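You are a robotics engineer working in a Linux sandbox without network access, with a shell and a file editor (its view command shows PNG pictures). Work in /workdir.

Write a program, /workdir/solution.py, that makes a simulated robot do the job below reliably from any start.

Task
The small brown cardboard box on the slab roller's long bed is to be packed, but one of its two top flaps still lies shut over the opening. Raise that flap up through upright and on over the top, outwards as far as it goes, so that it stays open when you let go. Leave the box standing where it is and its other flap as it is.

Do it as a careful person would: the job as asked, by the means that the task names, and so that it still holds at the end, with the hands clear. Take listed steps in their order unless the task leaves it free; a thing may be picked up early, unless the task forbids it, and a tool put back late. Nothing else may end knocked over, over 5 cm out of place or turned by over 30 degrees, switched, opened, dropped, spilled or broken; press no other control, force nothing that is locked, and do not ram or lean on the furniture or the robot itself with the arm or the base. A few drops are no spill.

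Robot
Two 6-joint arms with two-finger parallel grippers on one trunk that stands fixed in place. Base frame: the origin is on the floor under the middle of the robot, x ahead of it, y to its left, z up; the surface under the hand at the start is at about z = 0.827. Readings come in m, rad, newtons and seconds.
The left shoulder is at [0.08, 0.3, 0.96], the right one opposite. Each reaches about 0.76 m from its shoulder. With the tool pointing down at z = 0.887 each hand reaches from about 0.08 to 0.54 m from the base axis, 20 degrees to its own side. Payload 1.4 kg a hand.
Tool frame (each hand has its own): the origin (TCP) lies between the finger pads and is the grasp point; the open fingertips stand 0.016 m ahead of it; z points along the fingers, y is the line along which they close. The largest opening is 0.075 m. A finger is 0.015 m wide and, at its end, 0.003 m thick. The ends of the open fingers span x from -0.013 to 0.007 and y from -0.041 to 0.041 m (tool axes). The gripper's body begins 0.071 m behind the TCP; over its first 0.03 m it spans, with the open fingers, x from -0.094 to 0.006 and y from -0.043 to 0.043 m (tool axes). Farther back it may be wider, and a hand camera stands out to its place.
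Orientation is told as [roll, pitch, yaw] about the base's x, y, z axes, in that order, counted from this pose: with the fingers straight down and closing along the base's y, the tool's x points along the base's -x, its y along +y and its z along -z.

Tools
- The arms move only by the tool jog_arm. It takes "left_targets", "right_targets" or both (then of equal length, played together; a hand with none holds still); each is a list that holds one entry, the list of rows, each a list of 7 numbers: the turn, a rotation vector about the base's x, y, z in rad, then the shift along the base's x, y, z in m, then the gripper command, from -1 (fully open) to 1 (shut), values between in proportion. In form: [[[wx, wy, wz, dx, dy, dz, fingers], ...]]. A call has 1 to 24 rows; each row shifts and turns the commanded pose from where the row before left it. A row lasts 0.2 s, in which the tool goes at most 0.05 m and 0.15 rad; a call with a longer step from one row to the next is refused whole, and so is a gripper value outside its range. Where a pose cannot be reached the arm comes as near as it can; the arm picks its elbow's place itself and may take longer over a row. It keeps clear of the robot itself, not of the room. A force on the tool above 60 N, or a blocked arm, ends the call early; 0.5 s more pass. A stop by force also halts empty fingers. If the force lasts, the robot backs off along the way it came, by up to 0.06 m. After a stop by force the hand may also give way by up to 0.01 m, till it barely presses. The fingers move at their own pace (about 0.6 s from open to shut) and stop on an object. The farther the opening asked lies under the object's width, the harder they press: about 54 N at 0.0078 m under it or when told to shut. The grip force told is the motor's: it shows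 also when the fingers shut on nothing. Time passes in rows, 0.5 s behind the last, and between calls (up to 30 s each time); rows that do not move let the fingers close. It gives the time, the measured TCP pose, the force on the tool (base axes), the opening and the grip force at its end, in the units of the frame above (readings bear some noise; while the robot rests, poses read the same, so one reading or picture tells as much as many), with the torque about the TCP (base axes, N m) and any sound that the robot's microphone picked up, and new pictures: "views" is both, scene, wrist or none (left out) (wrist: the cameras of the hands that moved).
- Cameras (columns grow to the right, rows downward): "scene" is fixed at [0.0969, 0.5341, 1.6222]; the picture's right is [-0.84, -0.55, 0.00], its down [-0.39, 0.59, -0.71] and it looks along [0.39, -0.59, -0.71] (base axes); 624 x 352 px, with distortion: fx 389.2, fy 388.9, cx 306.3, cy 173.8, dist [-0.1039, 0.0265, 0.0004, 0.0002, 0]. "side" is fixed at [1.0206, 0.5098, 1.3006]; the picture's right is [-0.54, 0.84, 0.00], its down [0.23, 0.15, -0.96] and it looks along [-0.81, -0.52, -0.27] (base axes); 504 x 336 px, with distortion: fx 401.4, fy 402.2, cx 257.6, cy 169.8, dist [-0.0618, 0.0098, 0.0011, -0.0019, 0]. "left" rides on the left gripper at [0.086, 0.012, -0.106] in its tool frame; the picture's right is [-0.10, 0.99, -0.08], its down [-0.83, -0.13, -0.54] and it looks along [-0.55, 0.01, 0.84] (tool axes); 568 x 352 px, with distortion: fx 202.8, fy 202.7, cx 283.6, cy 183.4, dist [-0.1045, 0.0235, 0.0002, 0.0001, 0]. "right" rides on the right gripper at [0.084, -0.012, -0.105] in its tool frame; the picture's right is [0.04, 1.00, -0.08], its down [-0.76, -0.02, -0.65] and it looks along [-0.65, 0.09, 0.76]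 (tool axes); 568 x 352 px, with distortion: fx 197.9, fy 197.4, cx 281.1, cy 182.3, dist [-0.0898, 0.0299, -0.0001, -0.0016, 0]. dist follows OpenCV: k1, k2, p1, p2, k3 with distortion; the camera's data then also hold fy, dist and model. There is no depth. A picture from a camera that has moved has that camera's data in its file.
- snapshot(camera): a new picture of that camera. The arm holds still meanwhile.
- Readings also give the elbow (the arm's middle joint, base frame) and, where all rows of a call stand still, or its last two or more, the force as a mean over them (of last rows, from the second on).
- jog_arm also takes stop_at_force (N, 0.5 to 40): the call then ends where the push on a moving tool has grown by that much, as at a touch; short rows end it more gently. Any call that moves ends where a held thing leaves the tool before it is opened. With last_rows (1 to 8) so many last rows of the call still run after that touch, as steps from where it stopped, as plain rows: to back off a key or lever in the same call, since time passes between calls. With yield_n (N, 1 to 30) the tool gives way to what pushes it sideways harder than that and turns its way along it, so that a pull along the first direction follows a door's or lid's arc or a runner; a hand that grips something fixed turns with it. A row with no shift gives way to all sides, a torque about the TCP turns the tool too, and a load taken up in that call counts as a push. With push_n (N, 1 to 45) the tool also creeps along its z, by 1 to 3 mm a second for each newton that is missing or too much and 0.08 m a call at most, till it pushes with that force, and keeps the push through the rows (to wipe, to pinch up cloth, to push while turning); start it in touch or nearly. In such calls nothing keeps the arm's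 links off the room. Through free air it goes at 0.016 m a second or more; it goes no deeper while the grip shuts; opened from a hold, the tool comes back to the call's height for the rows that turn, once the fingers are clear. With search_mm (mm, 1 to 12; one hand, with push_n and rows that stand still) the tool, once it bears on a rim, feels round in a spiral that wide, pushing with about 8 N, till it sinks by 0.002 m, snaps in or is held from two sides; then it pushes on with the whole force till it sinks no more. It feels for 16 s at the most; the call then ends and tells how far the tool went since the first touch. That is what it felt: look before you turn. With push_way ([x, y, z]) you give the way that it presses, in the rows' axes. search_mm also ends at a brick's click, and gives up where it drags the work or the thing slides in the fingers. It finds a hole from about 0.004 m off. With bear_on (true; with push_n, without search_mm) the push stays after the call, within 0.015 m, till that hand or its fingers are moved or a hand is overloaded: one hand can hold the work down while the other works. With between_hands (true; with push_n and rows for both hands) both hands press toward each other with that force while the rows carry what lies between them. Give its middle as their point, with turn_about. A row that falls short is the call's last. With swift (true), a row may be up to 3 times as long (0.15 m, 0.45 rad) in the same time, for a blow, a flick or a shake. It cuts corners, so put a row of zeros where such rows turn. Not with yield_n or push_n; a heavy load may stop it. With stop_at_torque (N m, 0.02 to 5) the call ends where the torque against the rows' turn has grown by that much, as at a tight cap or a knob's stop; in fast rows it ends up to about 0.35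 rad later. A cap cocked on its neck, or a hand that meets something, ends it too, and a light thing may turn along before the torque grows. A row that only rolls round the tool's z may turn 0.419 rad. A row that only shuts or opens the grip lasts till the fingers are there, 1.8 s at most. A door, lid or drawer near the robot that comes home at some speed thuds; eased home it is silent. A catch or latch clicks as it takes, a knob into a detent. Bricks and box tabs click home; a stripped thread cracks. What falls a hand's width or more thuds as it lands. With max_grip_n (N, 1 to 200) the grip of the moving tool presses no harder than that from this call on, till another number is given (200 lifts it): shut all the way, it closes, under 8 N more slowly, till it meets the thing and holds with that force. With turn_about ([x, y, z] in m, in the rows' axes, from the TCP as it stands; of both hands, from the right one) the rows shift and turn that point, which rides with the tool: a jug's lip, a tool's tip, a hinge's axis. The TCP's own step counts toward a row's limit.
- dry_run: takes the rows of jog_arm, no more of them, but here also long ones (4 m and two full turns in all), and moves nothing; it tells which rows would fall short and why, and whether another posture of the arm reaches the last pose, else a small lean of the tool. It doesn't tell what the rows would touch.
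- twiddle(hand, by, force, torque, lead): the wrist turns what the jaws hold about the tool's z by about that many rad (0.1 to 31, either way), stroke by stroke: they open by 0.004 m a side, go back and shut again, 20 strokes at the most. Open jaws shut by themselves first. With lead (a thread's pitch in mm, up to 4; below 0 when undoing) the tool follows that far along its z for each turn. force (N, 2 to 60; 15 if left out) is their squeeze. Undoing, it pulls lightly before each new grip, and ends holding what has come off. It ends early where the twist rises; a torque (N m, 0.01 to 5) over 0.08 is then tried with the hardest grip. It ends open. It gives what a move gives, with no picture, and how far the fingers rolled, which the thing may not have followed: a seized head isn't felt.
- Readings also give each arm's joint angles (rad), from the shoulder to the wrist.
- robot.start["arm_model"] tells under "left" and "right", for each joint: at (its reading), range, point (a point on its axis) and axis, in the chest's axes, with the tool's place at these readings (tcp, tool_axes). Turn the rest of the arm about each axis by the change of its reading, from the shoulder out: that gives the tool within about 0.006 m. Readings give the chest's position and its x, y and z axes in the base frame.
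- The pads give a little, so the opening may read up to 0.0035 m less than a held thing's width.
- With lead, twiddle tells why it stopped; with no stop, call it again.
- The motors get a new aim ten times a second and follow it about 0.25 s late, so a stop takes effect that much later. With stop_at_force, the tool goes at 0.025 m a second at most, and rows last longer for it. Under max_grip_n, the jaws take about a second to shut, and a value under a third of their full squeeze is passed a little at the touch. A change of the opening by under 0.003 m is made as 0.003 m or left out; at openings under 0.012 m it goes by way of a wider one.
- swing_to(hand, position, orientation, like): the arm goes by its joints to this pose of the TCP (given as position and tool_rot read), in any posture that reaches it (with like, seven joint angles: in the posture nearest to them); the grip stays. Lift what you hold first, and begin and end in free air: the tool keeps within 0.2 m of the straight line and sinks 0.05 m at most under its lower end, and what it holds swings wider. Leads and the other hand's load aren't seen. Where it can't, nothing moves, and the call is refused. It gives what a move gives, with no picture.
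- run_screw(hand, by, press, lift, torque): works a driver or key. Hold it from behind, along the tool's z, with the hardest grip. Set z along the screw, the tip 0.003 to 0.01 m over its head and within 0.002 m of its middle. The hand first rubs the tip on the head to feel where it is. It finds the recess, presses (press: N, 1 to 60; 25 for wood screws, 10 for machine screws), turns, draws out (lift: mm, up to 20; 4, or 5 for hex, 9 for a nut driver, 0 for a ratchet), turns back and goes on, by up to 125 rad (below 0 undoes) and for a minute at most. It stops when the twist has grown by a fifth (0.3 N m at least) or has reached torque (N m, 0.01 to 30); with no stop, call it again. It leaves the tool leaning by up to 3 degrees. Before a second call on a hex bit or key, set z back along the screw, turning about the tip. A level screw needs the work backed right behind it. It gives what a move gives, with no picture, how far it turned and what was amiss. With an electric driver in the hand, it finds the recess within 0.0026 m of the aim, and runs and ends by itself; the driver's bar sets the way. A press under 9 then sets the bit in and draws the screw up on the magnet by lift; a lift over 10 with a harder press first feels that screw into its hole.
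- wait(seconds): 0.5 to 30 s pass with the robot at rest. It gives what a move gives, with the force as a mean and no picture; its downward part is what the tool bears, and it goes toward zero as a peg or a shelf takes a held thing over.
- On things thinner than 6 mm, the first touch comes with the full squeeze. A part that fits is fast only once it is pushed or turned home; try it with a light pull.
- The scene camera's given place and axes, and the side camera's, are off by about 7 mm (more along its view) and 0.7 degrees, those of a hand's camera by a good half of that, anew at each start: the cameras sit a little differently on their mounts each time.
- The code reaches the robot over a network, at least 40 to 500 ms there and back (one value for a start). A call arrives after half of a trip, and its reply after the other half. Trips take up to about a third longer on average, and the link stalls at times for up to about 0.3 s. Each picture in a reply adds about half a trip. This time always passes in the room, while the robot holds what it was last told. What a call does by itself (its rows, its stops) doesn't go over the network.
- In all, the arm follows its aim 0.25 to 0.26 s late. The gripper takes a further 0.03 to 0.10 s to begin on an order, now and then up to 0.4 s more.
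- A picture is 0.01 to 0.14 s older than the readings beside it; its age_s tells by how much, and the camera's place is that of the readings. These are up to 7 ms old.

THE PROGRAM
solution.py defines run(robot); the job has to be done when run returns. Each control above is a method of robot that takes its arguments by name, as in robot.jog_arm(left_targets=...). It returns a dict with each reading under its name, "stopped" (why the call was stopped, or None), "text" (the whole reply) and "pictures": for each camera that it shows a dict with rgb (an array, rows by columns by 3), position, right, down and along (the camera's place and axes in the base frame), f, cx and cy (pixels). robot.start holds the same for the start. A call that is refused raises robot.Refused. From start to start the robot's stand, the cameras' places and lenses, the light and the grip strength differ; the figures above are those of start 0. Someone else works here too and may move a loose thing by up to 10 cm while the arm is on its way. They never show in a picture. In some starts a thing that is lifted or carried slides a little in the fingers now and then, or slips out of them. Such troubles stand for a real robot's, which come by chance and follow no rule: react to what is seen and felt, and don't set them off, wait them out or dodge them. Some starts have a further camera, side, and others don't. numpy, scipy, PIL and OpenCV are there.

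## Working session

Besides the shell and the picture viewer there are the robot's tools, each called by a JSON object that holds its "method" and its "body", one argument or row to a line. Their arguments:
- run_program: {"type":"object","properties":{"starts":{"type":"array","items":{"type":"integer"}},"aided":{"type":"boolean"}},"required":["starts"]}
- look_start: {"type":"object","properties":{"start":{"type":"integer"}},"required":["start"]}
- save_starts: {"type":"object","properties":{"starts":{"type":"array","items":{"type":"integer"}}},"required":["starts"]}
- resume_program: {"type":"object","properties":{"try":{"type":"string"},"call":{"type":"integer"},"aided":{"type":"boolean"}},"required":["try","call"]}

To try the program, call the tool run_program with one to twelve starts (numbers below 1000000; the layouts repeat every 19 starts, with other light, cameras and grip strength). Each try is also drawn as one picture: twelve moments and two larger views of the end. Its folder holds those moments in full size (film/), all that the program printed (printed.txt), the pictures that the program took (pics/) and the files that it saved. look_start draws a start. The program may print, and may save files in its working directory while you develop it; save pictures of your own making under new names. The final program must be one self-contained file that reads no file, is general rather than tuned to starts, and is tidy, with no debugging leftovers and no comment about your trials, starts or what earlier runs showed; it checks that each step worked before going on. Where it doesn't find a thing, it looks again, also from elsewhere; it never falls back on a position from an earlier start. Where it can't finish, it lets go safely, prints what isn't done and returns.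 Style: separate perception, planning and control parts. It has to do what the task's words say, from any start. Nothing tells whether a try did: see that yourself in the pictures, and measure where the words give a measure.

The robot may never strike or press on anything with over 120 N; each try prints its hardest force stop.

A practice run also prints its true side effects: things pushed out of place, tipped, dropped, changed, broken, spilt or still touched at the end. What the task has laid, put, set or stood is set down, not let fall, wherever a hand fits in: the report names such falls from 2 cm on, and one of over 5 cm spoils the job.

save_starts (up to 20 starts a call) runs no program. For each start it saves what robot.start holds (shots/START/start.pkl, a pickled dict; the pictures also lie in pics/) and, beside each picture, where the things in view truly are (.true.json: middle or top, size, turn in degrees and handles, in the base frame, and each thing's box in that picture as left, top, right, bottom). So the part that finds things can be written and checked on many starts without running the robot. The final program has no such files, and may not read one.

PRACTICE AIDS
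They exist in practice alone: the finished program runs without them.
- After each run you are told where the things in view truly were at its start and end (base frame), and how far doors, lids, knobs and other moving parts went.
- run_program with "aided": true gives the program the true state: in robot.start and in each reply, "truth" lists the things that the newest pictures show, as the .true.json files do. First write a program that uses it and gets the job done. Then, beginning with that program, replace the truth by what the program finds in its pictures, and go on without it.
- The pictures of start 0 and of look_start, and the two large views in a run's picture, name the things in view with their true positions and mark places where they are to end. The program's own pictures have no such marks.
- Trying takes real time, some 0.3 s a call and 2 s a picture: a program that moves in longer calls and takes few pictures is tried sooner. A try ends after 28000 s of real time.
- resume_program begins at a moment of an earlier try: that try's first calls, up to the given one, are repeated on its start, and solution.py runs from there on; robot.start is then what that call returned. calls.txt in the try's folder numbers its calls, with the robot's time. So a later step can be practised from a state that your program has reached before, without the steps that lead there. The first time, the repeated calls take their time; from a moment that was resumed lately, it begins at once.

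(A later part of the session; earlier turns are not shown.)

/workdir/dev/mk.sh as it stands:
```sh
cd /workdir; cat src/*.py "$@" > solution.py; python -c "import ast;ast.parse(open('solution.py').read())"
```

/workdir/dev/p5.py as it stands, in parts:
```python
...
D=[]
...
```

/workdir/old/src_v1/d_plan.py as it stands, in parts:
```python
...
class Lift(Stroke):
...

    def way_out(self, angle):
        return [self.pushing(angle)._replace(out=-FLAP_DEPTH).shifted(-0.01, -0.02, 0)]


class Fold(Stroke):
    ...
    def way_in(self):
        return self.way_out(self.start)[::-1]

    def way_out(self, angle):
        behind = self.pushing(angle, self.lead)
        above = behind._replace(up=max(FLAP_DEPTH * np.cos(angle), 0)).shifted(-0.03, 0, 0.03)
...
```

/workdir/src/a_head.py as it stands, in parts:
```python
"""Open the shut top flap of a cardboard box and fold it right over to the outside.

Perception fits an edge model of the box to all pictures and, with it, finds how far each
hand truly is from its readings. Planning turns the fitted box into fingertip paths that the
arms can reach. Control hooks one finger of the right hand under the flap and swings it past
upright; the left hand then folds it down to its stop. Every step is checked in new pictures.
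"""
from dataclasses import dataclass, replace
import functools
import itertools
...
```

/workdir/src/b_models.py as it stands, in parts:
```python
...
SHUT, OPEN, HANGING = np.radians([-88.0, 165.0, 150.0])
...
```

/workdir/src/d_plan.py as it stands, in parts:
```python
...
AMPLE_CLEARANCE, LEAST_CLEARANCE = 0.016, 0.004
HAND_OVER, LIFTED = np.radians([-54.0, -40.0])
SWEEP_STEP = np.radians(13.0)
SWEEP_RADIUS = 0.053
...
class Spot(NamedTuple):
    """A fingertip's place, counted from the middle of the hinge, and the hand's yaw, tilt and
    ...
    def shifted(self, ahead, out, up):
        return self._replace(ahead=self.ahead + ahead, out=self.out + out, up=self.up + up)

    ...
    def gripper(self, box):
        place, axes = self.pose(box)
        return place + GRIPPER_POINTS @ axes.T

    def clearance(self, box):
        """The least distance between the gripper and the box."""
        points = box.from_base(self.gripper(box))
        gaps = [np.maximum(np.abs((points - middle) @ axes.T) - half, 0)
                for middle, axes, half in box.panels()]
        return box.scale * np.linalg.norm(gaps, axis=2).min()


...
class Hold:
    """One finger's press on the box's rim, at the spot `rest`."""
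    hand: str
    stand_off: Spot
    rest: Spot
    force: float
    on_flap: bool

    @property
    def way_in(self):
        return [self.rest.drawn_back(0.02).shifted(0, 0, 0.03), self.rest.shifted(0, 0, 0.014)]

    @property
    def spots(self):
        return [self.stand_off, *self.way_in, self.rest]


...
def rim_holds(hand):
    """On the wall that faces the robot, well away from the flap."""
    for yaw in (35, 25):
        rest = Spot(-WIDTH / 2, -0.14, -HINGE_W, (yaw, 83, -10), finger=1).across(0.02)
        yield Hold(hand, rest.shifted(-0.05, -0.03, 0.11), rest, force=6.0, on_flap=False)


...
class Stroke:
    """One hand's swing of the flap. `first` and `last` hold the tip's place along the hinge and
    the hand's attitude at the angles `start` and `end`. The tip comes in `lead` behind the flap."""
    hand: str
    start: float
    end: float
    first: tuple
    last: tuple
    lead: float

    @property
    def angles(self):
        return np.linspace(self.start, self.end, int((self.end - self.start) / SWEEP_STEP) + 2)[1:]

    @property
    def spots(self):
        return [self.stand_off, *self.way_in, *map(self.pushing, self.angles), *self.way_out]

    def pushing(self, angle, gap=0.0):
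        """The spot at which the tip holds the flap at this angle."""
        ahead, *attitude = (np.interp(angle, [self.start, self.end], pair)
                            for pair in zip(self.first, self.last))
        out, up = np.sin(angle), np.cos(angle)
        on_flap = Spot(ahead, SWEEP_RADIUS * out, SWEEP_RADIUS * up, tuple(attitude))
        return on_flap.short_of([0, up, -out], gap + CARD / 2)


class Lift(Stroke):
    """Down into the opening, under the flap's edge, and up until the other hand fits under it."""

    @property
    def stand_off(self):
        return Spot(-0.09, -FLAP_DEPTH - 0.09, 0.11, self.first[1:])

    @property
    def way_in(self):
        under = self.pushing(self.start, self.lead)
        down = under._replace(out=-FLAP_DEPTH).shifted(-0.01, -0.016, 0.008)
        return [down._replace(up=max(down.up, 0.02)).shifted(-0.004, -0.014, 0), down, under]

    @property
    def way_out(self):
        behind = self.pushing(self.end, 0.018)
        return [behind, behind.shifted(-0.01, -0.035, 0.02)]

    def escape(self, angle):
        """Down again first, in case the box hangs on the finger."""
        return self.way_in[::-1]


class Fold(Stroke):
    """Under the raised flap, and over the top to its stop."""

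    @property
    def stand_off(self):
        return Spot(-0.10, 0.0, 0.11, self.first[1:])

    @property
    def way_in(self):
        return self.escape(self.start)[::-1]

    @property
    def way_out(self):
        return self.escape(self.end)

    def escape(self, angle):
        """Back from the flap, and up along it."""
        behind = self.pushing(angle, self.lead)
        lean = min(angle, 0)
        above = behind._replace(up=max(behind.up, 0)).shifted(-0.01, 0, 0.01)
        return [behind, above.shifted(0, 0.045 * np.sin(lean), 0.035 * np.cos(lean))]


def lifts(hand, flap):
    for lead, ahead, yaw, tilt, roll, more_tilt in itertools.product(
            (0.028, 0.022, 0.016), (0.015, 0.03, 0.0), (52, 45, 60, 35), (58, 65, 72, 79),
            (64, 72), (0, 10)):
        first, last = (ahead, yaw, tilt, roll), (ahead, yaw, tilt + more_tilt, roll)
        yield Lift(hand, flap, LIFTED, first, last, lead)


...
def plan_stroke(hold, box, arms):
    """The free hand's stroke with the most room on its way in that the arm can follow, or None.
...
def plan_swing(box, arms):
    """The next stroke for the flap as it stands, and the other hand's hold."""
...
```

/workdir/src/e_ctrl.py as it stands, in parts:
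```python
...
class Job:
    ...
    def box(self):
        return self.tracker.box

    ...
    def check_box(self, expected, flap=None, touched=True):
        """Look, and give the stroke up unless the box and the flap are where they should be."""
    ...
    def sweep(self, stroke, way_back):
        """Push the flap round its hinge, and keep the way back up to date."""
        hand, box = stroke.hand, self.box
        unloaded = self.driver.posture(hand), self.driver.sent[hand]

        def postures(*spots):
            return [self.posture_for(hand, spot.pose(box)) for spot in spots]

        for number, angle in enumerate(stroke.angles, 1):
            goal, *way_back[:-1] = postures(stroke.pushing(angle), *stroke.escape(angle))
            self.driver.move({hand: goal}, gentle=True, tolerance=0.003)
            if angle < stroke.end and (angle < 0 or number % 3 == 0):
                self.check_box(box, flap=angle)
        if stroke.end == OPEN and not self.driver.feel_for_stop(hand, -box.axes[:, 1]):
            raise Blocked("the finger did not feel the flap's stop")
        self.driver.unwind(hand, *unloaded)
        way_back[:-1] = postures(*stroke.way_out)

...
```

```bash
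cd /workdir && export OMP_NUM_THREADS=1 OPENBLAS_NUM_THREADS=1; python dev/sum3.py runs/017*; echo; cat runs/017_start2001/notes.txt
```

```text
11 n 26 NO 0 cpu 1 sup 0.48 err 14mm 2d end -1.9 mv 6mm 1d end 6 lag -5 5 l13/0/7N r18/0/10N feel 3 sw -45.9 165.0 oth 0.6
2000 n 26 NO 0 cpu 1 sup 0.50 err 7mm 2d end -2.1 mv 12mm 2d end 12 lag -3 4 l7/0/7N r12/1/9N feel 4 sw -49.4 165.0 oth 0.5
2001 n 36 NO 0 cpu 1 sup 0.45 err 12mm 12d end -1.7 mv 17mm 3d end 17 lag -2 7 l9/1/7N l8/2/8N r13/2/9N feel 3 sw -55.3 -49.0 165.0 oth 0.6
2002 n 26 NO 0 cpu 1 sup 0.46 err 6mm 9d end -2.0 mv 11mm 1d end 9 lag -5 5 l5/1/7N r12/0/9N feel 4 sw -43.7 165.0 oth 0.2
2003 n 26 NO 0 cpu 1 sup 0.48 err 7mm 2d end -1.0 mv 6mm 1d end 5 lag -4 4 l15/-0/7N r14/1/10N feel 4 sw -45.2 165.0 oth 0.9
2004 n 26 NO 0 cpu 1 sup 0.49 err 15mm 2d end -1.1 mv 10mm 1d end 9 lag -2 6 l11/0/6N r13/1/9N feel 3 sw -45.1 165.0 oth 0.5
2007 n 24 NO 0 cpu 1 sup 0.49 err 13mm 7d end -1.8 mv 8mm 2d end 7 lag -1 7 l16/1/7N r15/1/8N feel 3 sw -26.8 165.0 oth 0.5
2009 n 26 NO 0 cpu 1 sup 0.44 err 12mm 3d end -1.4 mv 6mm 1d end 4 lag -8 5 l11/0/7N r12/0/10N feel 4 sw -52.3 165.0 oth 0.8
2010 n 26 NO 0 cpu 1 sup 0.51 err 10mm 2d end -1.2 mv 6mm 1d end 4 lag -6 4 l9/0/7N r14/1/9N feel 5 sw -44.7 165.0 oth 0.5
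2011 n 26 NO 0 cpu 1 sup 0.52 err 8mm 4d end -1.8 mv 9mm 1d end 9 lag -3 6 l12/0/7N r21/1/8N feel 3 sw -39.1 165.0 oth 0.8
2016 n 24 NO 0 cpu 1 sup 0.53 err 22mm 2d end -1.7 mv 6mm 2d end 5 lag -6 4 l15/36/7N r21/1/8N feel 3 sw -26.1 165.0 oth 0.4
6 n 26 NO 0 cpu 1 sup 0.48 err 14mm 3d end -1.9 mv 9mm 2d end 9 lag -2 4 l8/0/8N r18/1/9N feel 3 sw -45.9 165.0 oth 0.5

t 10 ok sup0.48 rl est -88 true -88 err[ 5 -8 -2] mv[0 0 0] [0 0 0] cpu18
Lift (0.03, 60, 58, 72) (0.03, 60, 68, 72) 0.028 (-50, 94, 25)
t 34 ok sup0.55 crl est -88 true -88 err[ 2 -5 -3] mv[0 0 0] [0 0 0]
t 40 ok sup0.59 crl est -87 true -88 err[ 2 -4 -3] mv[0 0 0] [0 0 0]
t 47 ok sup0.60 crl est -87 true -88 err[ 2 -3 -2] mv[0 0 0] [0 0 0]
t 60 ok sup0.60 crl est -88 true -88 err[ 2 -3 -3] mv[ 2 -2  0] [0 1 0]
t 67 ok sup0.52 crl est -87 true -88 err[ 3 -2 -2] mv[ 1 -3  0] [0 0 0]
t 76 ok sup0.50 crl est -88 true -88 err[ 3  0 -3] mv[ 3 -4  0] [0 1 0]
t 82 ok sup0.49 crl est -88 true -88 err[ 3 -1 -4] mv[ 3 -4  0] [0 1 0]
t 90 ok sup0.48 crl est -70 cmd -76 true -69 err[ 5 -1 -4] mv[ 3 -5 -1] [0 0 0]
t 97 ok sup0.47 crl est -65 cmd -64 true -65 err[ 4 -1 -4] mv[ 2 -5  0] [0 0 0]
t104 ok sup0.45 crl est -66 cmd -52 true -54 err[ 4 -1 -3] mv[ 3 -6  0] [0 0 0]
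     sweep true -55.3 mv[ 6 -4  1] [-1  1  0]
     before ease_off true -55.3 mv[ 6 -4  1] [-1  1  0]
     ease_off true -55.2 mv[ 2 -5  0] [ 0 -1  1]
t131 ok sup0.48 crl est -54 true -55 err[ 7 -2 -5] mv[ 3 -5  0] [0 0 1]
Lift (0.015, 52, 58, 64) (0.015, 52, 58, 64) 0.028 (-50, 94, 25)
t140 ok sup0.56 crl est -55 true -55 err[ 4 -1 -5] mv[ 3 -5  0] [0 0 1]
t147 ok sup0.58 crl est -55 true -55 err[ 4 -1 -4] mv[ 3 -5  0] [0 0 1]
t153 ok sup0.57 crl est -55 true -55 err[ 3  0 -4] mv[ 3 -5  0] [0 0 1]
t166 ok sup0.58 crl est -76 true -76 err[ 3  0 -4] mv[ 4 -7  0] [0 0 1]
t174 ok sup0.50 crl est -75 true -76 err[ 3  1 -4] mv[ 5 -9 -1] [0 0 1]
t180 ok sup0.51 crl est -73 true -76 err[ 3  0 -5] mv[ 5 -9  0] [-1  0  1]
t186 ok sup0.54 crl est -77 true -76 err[ 3  1 -5] mv[ 5 -9  0] [-1  0  1]
t194 ok sup0.47 crl est -66 cmd -64 true -66 err[ 3  1 -5] mv[  5 -10   0] [0 0 1]
t199 ok sup0.47 crl est -51 cmd -52 true -51 err[ 3  1 -4] mv[  5 -12   0] [0 0 1]
     sweep true -49.0 mv[ 8 -9  1] [-1  1  1]
     before ease_off true -49.0 mv[ 8 -9  1] [-1  1  1]
     ease_off true -47.9 mv[  3 -10   0] [ 0 -1  2]
t226 ok sup0.50 rl est -49 true -48 err[ 5  1 -6] mv[  4 -11   0] [0 0 2]
Fold (-0.025, 0, 80, 30) (-0.025, -35, 55, 0) 0.018 (35, 83, -10)
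t233 ok sup0.56 crl est -48 true -48 err[ 8  1 -7] mv[  4 -11   0] [0 0 2]
t240 ok sup0.57 crl est -48 true -48 err[ 7  2 -7] mv[  4 -11   0] [0 0 2]
t246 ok sup0.55 crl est -47 true -48 err[ 6  2 -7] mv[  4 -11   0] [0 0 2]
t259 ok sup0.56 crl est -46 true -48 err[ 7  1 -8] mv[11 -6 -1] [0 0 2]
t265 ok sup0.55 crl est -48 true -48 err[ 5  1 -7] mv[14 -4 -1] [0 0 2]
t273 ok sup0.57 crl est -48 true -48 err[ 6  3 -6] mv[14 -4 -1] [0 0 2]
t278 ok sup0.59 crl est -38 cmd -36 true -38 err[ 7  3 -5] mv[14 -4 -1] [0 0 2]
t284 ok sup0.60 crl est -21 cmd -23 true -22 err[ 7  2 -5] mv[14 -4 -1] [ 0 -1  2]
t289 ok sup0.59 crl est -11 cmd -11 true -12 err[ 7  3 -5] mv[14 -4 -1] [ 0 -1  2]
t296 ok sup0.61 crl est  26 cmd  27 true  26 err[ 8  4 -4] mv[14 -4 -1] [ 0 -1  2]
t305 ok sup0.55 crl est  71 cmd  64 true  71 err[ 7  4 -5] mv[15 -5 -1] [ 0 -1  3]
t314 ok sup0.54 crl est 109 cmd 102 true 109 err[ 8  4 -5] mv[15 -5 -1] [ 0 -1  3]
t323 ok sup0.53 crl est 143 cmd 140 true 142 err[ 8  4 -5] mv[15 -6 -1] [ 0 -1  3]
     sweep true 165.0 mv[17 -8 -1] [ 0 -1  2]
     before ease_off true 165.0 mv[16 -7 -1] [ 0 -1  2]
     ease_off true 165.0 mv[15 -8  0] [ 0 -1  2]
t353 ok sup0.50 rl est 163 true 165 err[10  4 -6] mv[15 -8  0] [ 0 -1  2]
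```

View /workdir/runs/017_start2001/film.png

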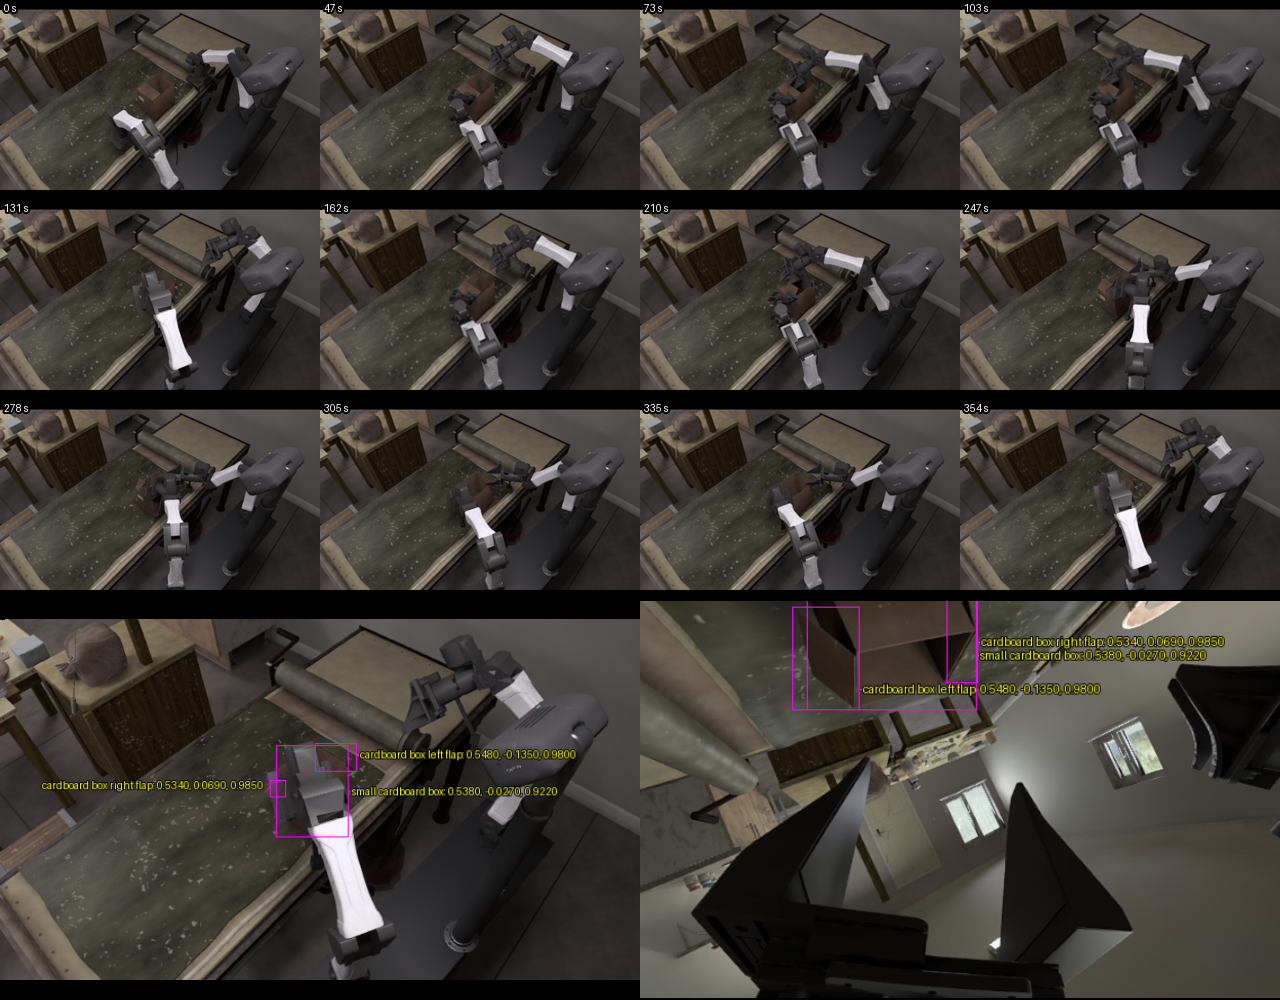

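```bash
cd /workdir && export OMP_NUM_THREADS=1 OPENBLAS_NUM_THREADS=1; cat dev/common.py | head -40; cat dev/p11.py; for r in runs/017*; do echo $r $(grep -E "cmd -52|sweep|  ease_off" $r/notes.txt | head -3 | sed -E 's/.*(est *-?[0-9]+) cmd *-?[0-9]+ (true *-?[0-9]+).*/\1 \2/; s/ mv.*//') "| survey" $(grep -B1 -m1 "^Fold" $r/notes.txt | head -1 | sed -E 's/.*(est *-?[0-9]+) (true *-?[0-9]+).*/\1 \2/'); done
```

```text
import sys,os,glob,pickle,json,time
import numpy as np
np.set_printoptions(precision=4,suppress=True,linewidth=200)
_src=''.join(open(f).read() for f in sorted(glob.glob('/workdir/src/*.py')))
open('/tmp/cur_%d.py'%os.getpid(),'w').write(_src)
exec(compile(_src,'/tmp/cur_%d.py'%os.getpid(),'exec'))
def true_box(T):
    T={t['name']:t for t in T}
    try: b,l,r=T['small cardboard box'],T['cardboard box left flap'],T['cardboard box right flap']
    except KeyError: return None
    lp,rp=np.array(l['pivot']),np.array(r['pivot']);s=sum(b['size'])/(0.182+0.1475+0.1966)
    v=unit(rp-lp);u=unit(np.array(l['axis'],float));w=unit((lp+rp)/2-b['centre'])
    A=Rotation.align_vectors([u,v,w],np.eye(3),[1,1,0.3])[0].as_matrix()
    o=((lp+rp)-2*A[:,2]*0.002*s+np.array(b['centre'])+A[:,2]*0.0983*s)/3
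    return Box(o,A,s,np.radians(r['now']),np.radians(l['now']))
def draw(view,box,error=None,sc=1.5,txt='',crop=None):
    error=view.error if error is None else error
    im=(255*(view.picture['rgb'][:,:,::-1]/255.)**0.65).astype(np.uint8)
    px=view.outline(box,error)[1]
    if crop and len(px):
        c=(px.max(0)+px.min(0))/2;h=(px.max(0)-px.min(0)).max()*0.62;sc=crop/2/h
        M=np.array([[sc,0,crop/2-sc*c[0]],[0,sc,crop/2-sc*c[1]]]);size=(crop,crop)
    elif crop: sc=crop/view.width;M=np.array([[sc,0,0],[0,sc,0.]]);size=(crop,crop)
    else: M=np.array([[sc,0,0],[0,sc,0.]]);size=(int(view.width*sc),int(view.height*sc))
    im=cv2.warpAffine(im,M,size,flags=cv2.INTER_CUBIC)
    for p in px@M[:,:2].T+M[:,2]: cv2.circle(im,tuple((p*16).round().astype(int)),16,(0,255,0),-1,cv2.LINE_AA,4)
    cv2.putText(im,txt,(5,15),0,0.45,(0,255,255),1)
    return im
def tile(ims,cols,out='/workdir/m.png'):
    H=max(i.shape[0] for i in ims);W=max(i.shape[1] for i in ims)
    ims=[cv2.copyMakeBorder(i,0,H-i.shape[0],0,W-i.shape[1],0) for i in ims]
    while len(ims)%cols: ims.append(ims[0]*0)
    cv2.imwrite(out,np.vstack([np.hstack(ims[i:i+cols]) for i in range(0,len(ims),cols)]))
def brute(view,box,n=150,seed=0):
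    rng=np.random.default_rng(seed);res=[]
    for i in range(n):
        e=view.expected+rng.normal(size=6)*view.spread*(i>0)
        e=settle_camera(view,box,e,view.spread*3,(6,5,4,3,2,2,1.5,1))
        a,b=view.evidence(box,e);res.append((a-0.25*b,a,b,e))
    res.sort(key=lambda r:-r[0]);view.error=settle_camera(view,box,res[0][3],view.spread*5,(1.5,1,1,1));return res[0][1:3]
from p5 import *
def path(S,n=5):
    for a,b in zip(S,S[1:]):
        for t in np.linspace(0,1,n): yield Spot(*((1-t)*np.array(a[:3])+t*np.array(b[:3])),tuple((1-t)*np.array(a.attitude)+t*np.array(b.attitude)),a.finger)
for s in (0,1,5,6,11,15,18):
    b,arms,_=D[s];k,h=plan_swing(b,arms)
    gap=lambda s,S:round(1e3*min(cKDTree(s.gripper(b)).query(p.gripper(b))[0].min() for p in path(S)))
    o=[gap(k.pushing(k.end),h.spots),gap(h.rest,k.spots[:4]),gap(h.stand_off,[*k.way_out,k.stand_off])]
    o+=[round(1e3*min(p.clearance(replace(b,flap=k.end+d)) for p in path([*k.way_out,k.stand_off]))) for d in(-0.1,0.2)]
    b=replace(b,flap=k.end);k,h=plan_swing(b,arms)
    o+=['|',gap(k.stand_off,h.spots),gap(h.rest,k.spots[:4]),round(1e3*min(p.clearance(b) for p in path(k.spots[:3]))),round(1e3*min(p.clearance(b) for p in path(h.spots[:3]))),round(1e3*min(p.clearance(replace(b,flap=OPEN)) for p in path([*k.way_out,k.stand_off])))]
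    print(s,*o)
runs/017_start11 est -53 true -55 sweep true -45.9 ease_off true -46.2 | survey est -46 true -46
runs/017_start2000 est -53 true -55 sweep true -49.4 ease_off true -49.4 | survey est -49 true -49
runs/017_start2001 est -66 true -54 sweep true -55.3 ease_off true -55.2 | survey est -49 true -48
runs/017_start2002 est -66 true -57 sweep true -43.7 ease_off true -43.8 | survey est -45 true -44
runs/017_start2003 est -51 true -51 sweep true -45.2 ease_off true -46.0 | survey est -46 true -46
runs/017_start2004 est -54 true -54 sweep true -45.1 ease_off true -45.5 | survey est -47 true -45
runs/017_start2007 est -47 true -48 sweep true -26.8 ease_off true -23.7 | survey est -24 true -24
runs/017_start2009 est -62 true -59 sweep true -52.3 ease_off true -52.8 | survey est -51 true -51
runs/017_start2010 est -56 true -58 sweep true -44.7 ease_off true -44.1 | survey est -44 true -44
runs/017_start2011 est -54 true -54 sweep true -39.1 ease_off true -39.1 | survey est -43 true -39
runs/017_start2016 est -58 true -58 sweep true -26.1 ease_off true -25.4 | survey est -21 true -22
runs/017_start6 est -52 true -52 sweep true -45.9 ease_off true -47.2 | survey est -50 true -47
```

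```bash
cd /workdir/dev && export OMP_NUM_THREADS=1 OPENBLAS_NUM_THREADS=1; cat p5.py | head -12; cat > p13.py <<'E'
from p5 import *
def path(S,n=5):
    for a,b in zip(S,S[1:]):
        for t in np.linspace(0,1,n): yield Spot(*((1-t)*np.array(a[:3])+t*np.array(b[:3])),tuple((1-t)*np.array(a.attitude)+t*np.array(b.attitude)),a.finger)
for s in (0,1,2,5,6,11,15,18):
    b,arms,_=D[s];o=[]
    for f in (-66,-62,-58,-54,-50,-46,-40):
        c=replace(b,flap=np.radians(f));h=next(rim_holds('right'));k=plan_stroke(h,c,arms)
        o.append('-' if k is None else '%d/%d'%(round(1e3*min(p.clearance(c) for p in k.way_in)),round(1e3*min(p.clearance(c) for p in path(k.spots[:3])))))
    print(s,b.origin,*o)
E
python p13.py
```

```text
from common import *
from scipy.spatial import cKDTree
def cloud(op,cy):
    rings=[finger_section(z,op,s) for z in np.arange(0.016,-0.065,-0.003) for s in(1,-1)]
    for x0,x1,y,yc,lv in((-0.094,0.006,0.043,0,np.arange(-0.066,-0.102,-0.008)),(0.078,0.104,0.013,cy,(-0.102,-0.115,-0.128))):
        rings+=[np.array([[x0,yc+y,z],[x1,yc+y,z],[x1,yc-y,z],[x0,yc-y,z]]) for z in lv]
    P=[np.linspace(a,b,int(np.linalg.norm(b-a)/0.006)+1,endpoint=False) for r in rings for a,b in zip(r,np.roll(r,1,0))]
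    P+=[[(-0.044+0.03*np.cos(a),0.03*np.sin(a),z)] for z in np.arange(-0.1,-0.24,-0.012) for a in np.arange(0,6.28,0.4)]
    P+=[np.linspace((-0.015,0,-0.135),(0.091,cy,-0.115),14)+d for d in 0.005*np.array([[0,1,0],[0,-1,0],[0,0,1],[0,0,-1]])]
    return np.vstack(P)
D=[]
for s in range(19):Traceback (most recent call last):
  File "/workdir/dev/p13.py", line 1, in <module>
    from p5 import *
  File "/workdir/dev/p5.py", line 13, in <module>
    st=pickle.load(open(f'shots/{s}/start.pkl','rb'));T=[]
                   ~~~~^^^^^^^^^^^^^^^^^^^^^^^^^^^^^
FileNotFoundError: [Errno 2] No such file or directory: 'shots/0/start.pkl'
```

```bash
cd /workdir && export OMP_NUM_THREADS=1 OPENBLAS_NUM_THREADS=1; python dev/p13.py
```

```text
0 [ 0.5389 -0.0287  1.0341] - - 4/4 7/7 10/10 11/11 16/16
1 [0.5394 0.0121 1.0427] - - 5/5 8/8 11/11 12/12 17/17
2 [ 0.5895 -0.0781  1.0222] - - 4/4 7/7 9/9 10/10 15/15
5 [ 0.5695 -0.0052  1.0232] - - 4/4 7/7 9/9 10/10 15/15
6 [ 0.5265 -0.0196  1.0153] - - - 6/6 9/9 10/10 15/15
11 [ 0.498  -0.1495  1.0427] - - 5/5 8/8 11/11 12/12 17/17
15 [0.5733 0.0184 1.034 ] - - 4/4 7/7 10/10 11/11 16/16
18 [0.5529 0.001  1.0409] - - 4/4 7/7 10/10 11/11 15/15
```

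```bash
cd /workdir && export OMP_NUM_THREADS=1 OPENBLAS_NUM_THREADS=1; mkdir -p old/v017 && cp src/*.py old/v017/ && python - <<'E'
import re
def sub(f,a,b):
    s=open(f).read(); assert s.count(a)==1,(f,a,s.count(a)); open(f,'w').write(s.replace(a,b))
P='src/d_plan.py';C='src/e_ctrl.py'
sub(P,'HAND_OVER, LIFTED = np.radians([-54.0, -40.0])\n','''HAND_OVER = np.radians(-54.0)           # from here on the folding finger fits under the flap
HIGHEST_LIFT = np.radians(-28.0)
''')
sub(P,'''    the hand's attitude at the angles `start` and `end`. The tip comes in `lead` behind the flap."""''',
'''    the hand's attitude at the angles `start` and `end`. The tip comes in `lead` behind the flap,
    and need not go on once the flap has got to the angle `enough`."""''')
sub(P,'''        return [self.stand_off, *self.way_in, *map(self.pushing, self.angles), *self.way_out]
''','''        return [self.stand_off, *self.way_in, *map(self.pushing, self.angles),
                *self.way_out(self.end)]
''')
sub(P,'''    """Down into the opening, under the flap's edge, and up until the other hand fits under it."""
''','''    """Down into the opening, under the flap's edge, and up until the other hand fits under it."""
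    enough = HAND_OVER + np.radians(4.0)
''')
sub(P,'''    @property
    def way_out(self):
        behind = self.pushing(self.end, 0.018)
''','''    def way_out(self, angle):
        behind = self.pushing(angle, 0.018)
''')
sub(P,'''    """Under the raised flap, and over the top to its stop."""
''','''    """Under the raised flap, and over the top to its stop."""
    enough = OPEN
''')
sub(P,'''        return self.escape(self.start)[::-1]

    @property
    def way_out(self):
        return self.escape(self.end)

    def escape(self, angle):
''','''        return self.way_out(self.start)[::-1]

    def way_out(self, angle):
''')
sub(P,'''        return [behind, above.shifted(0, 0.045 * np.sin(lean), 0.035 * np.cos(lean))]
''','''        return [behind, above.shifted(0, 0.045 * np.sin(lean), 0.035 * np.cos(lean))]

    escape = way_out
''')
sub(P,'Lift(hand, flap, LIFTED,','Lift(hand, flap, HIGHEST_LIFT,')
sub(C,'''                self.check_box(box, flap=angle)
''','''                self.check_box(box, flap=angle)
                if min(angle, self.box.flap) > stroke.enough:
                    break
''')
sub(C,'postures(*stroke.way_out)','postures(*stroke.way_out(angle))')
E
cat > dev/p11.py <<'E'
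from p5 import *
def path(S,n=5):
    for a,b in zip(S,S[1:]):
        for t in np.linspace(0,1,n): yield Spot(*((1-t)*np.array(a[:3])+t*np.array(b[:3])),tuple((1-t)*np.array(a.attitude)+t*np.array(b.attitude)),a.finger)
for s in range(19):
    b,arms,_=D[s];k,h=plan_swing(b,arms)
    gap=lambda s,S:round(1e3*min(cKDTree(s.gripper(b)).query(p.gripper(b))[0].min() for p in path(S)))
    o=[k.first,k.last[2],k.lead,round(1e3*min(p.clearance(b) for p in k.way_in)),gap(h.rest,k.spots[:4])]
    for e in k.angles[-2:]:
        o+=['|',gap(k.pushing(e),h.spots),gap(h.stand_off,[*k.way_out(e),k.stand_off])]
        o+=[round(1e3*min(p.clearance(replace(b,flap=e+d)) for p in path([*k.way_out(e),k.stand_off]))) for d in(-0.25,-0.1,0.2)]
    print(s,*o)
E
python dev/p11.py; cat dev/p12.py
```

```text
0 (0.03, 45, 65, 64) 65 0.028 14 30 | 34 122 5 13 27 | 28 113 5 13 27
1 (0.015, 52, 65, 72) 75 0.022 14 33 | 36 141 6 14 30 | 33 135 6 14 30
2 (0.03, 45, 65, 64) 65 0.028 13 30 | 34 118 5 13 26 | 28 110 5 12 26
3 (0.03, 60, 58, 72) 58 0.028 14 37 | 36 128 4 12 26 | 35 123 5 12 27
4 (0.015, 52, 58, 72) 58 0.028 14 30 | 36 130 5 14 29 | 33 122 6 14 30
5 (0.03, 45, 65, 64) 75 0.028 13 30 | 41 121 5 13 26 | 36 117 5 12 26
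6 (0.03, 60, 58, 72) 68 0.028 14 37 | 42 124 4 12 26 | 41 120 5 12 26
7 (0.03, 45, 65, 64) 75 0.028 13 30 | 41 122 5 13 26 | 36 118 5 13 26
8 (0.015, 52, 58, 72) 58 0.028 14 30 | 36 131 5 14 30 | 34 123 6 14 30
9 (0.03, 60, 58, 72) 68 0.028 14 37 | 44 130 5 13 27 | 42 125 5 12 27
10 (0.015, 52, 58, 72) 58 0.028 14 30 | 36 130 5 14 30 | 33 123 6 14 30
11 (0.015, 52, 58, 72) 58 0.028 14 30 | 36 131 5 14 30 | 33 123 6 14 30
12 (0.03, 45, 65, 64) 75 0.028 14 30 | 41 126 5 13 27 | 36 122 5 13 27
13 (0.015, 52, 58, 72) 68 0.028 14 30 | 37 142 6 14 30 | 34 137 6 14 30
14 (0.03, 45, 65, 64) 65 0.028 14 30 | 34 121 5 13 27 | 28 113 5 13 27
15 (0.03, 45, 65, 64) 75 0.028 13 31 | 41 129 5 13 27 | 35 125 5 13 28
16 (0.015, 52, 58, 72) 68 0.028 14 30 | 36 140 6 14 30 | 33 135 6 14 30
17 (0.03, 60, 58, 72) 68 0.028 14 38 | 44 131 5 13 27 | 43 126 5 13 27
18 (0.03, 45, 65, 64) 75 0.028 14 30 | 41 127 5 13 27 | 36 123 5 13 27
from p5 import *
for d in ((0,0,0),(0.04,0,0.01),(0.09,0,0),(0,0.1,0),(0,-0.1,0),(-0.03,0,-0.01),(0.07,0.07,0),(0.07,-0.07,0))[int(sys.argv[1])::2]:
  for a in (-88,-44)+((-60,20,120,160) if not any(d) else ()):
    o=[]
    for box,arms,_ in D:
        b=replace(box,origin=box.origin+d,flap=np.radians(a))
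        try:k,h=plan_swing(b,arms);o.append(round(min(p.clearance(b) for p in k.way_in)*1e3))
        except Unfinished:o.append('X')
    print(d,a,*o)
```

```bash
cd /workdir && export OMP_NUM_THREADS=1 OPENBLAS_NUM_THREADS=1; (python dev/p12.py 0 > /tmp/a.txt &  python dev/p12.py 1 > /tmp/b.txt; wait); cat /tmp/a.txt /tmp/b.txt; ls dev shots | tr '\n' ' '
```

```text
(0, 0, 0) -88 14 14 13 14 14 13 14 13 14 14 14 14 14 14 14 13 14 14 14
(0, 0, 0) -44 15 16 11 11 16 11 11 11 16 11 16 16 11 16 15 15 16 11 11
(0, 0, 0) -60 25 29 24 24 27 26 24 26 27 25 27 27 27 30 25 28 27 25 27
(0, 0, 0) 20 16 17 17 17 17 17 17 17 17 17 17 17 18 17 16 16 17 17 16
(0, 0, 0) 120 18 20 17 17 19 17 17 17 20 17 20 20 18 20 18 18 20 17 18
(0, 0, 0) 160 19 21 19 18 20 18 18 18 21 19 21 21 19 21 19 19 21 19 19
(0.09, 0, 0) -88 10 9 8 13 14 X 12 6 14 13 14 14 8 11 10 X 11 13 7
(0.09, 0, 0) -44 15 16 10 11 14 11 11 11 14 11 16 14 11 14 12 15 14 11 11
(0, -0.1, 0) -88 14 14 14 14 14 13 14 13 14 13 14 14 14 14 14 13 14 13 14
(0, -0.1, 0) -44 15 16 10 10 11 11 11 11 11 10 14 11 11 14 10 15 14 10 11
(0.07, 0.07, 0) -88 10 4 8 13 14 X 8 X 14 13 14 14 6 11 10 X 11 13 X
(0.07, 0.07, 0) -44 15 16 11 11 16 11 11 11 16 11 16 16 11 16 15 15 16 11 11
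(0.04, 0, 0.01) -88 14 12 13 14 14 9 12 13 14 13 14 14 13 14 14 10 14 13 10
(0.04, 0, 0.01) -44 15 16 11 11 16 11 11 11 14 11 16 16 11 16 15 15 16 11 11
(0, 0.1, 0) -88 14 11 13 14 14 9 12 9 14 14 14 14 13 14 14 9 14 13 10
(0, 0.1, 0) -44 15 16 11 11 16 11 11 11 16 11 16 16 11 16 15 15 16 11 11
(-0.03, 0, -0.01) -88 14 14 14 14 14 14 14 14 14 14 14 14 14 14 14 13 14 14 14
(-0.03, 0, -0.01) -44 15 16 11 11 16 11 11 11 16 11 16 16 11 16 15 15 16 11 11
(0.07, -0.07, 0) -88 14 12 13 14 14 9 12 9 14 13 14 14 13 12 14 10 14 13 13
(0.07, -0.07, 0) -44 15 16 10 10 8 11 11 10 6 10 14 11 12 11 8 15 11 10 11
dev: common.py crop.py e1.py e2.py e3.py e4.py e5.py e6.py geo.py geo2.py kin.py lib.py mk.sh mont.py p1.py p10.py p11.py p12.py p13.py p2.py p3.py p4.py p5.py p6.py p7.py p8.py p9.py pr.py prof.py show.py sum2.py sum3.py summ.py sv.py t1.py t2.py t3.py t4.py t4b.py t5.py t6.py t7.py tile.py wrap.py  shots: 0 1 10 1029 11 11130 12 120 13 14 15 16 17 171736 18 19 2 21231 221 281837 3 31332 322 391938 4 41433 423 5 51534 524 6 61635 625 7 726 8 827 9 902039 928 
```

```bash
cd /workdir && python - <<'E'
s=open('src/a_head.py').read()
new='''"""Open the shut top flap of a cardboard box and fold it right over to the outside.

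Perception fits an edge model of the box to all pictures and, with it, finds how far each
hand truly is from its readings. Planning turns the fitted box into fingertip paths that the
arms can reach. Control makes two strokes, in each of which the other hand holds the box down:
one finger lifts the flap out of the opening, and a finger of the other hand then folds it over
the top until it feels the stop. Every step is checked in new pictures.
"""
'''
open('src/a_head.py','w').write(new+s[s.index('from dataclasses'):])
E
sed -i "s/^DROP = .*/DROP = ()/" dev/wrap.py; sh dev/mk.sh dev/wrap.py; head -12 solution.py
```

```text
"""Open the shut top flap of a cardboard box and fold it right over to the outside.

Perception fits an edge model of the box to all pictures and, with it, finds how far each
hand truly is from its readings. Planning turns the fitted box into fingertip paths that the
arms can reach. Control makes two strokes, in each of which the other hand holds the box down:
one finger lifts the flap out of the opening, and a finger of the other hand then folds it over
the top until it feels the stop. Every step is checked in new pictures.
"""
from dataclasses import dataclass, replace
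import functools
import itertools
from typing import NamedTuple
```

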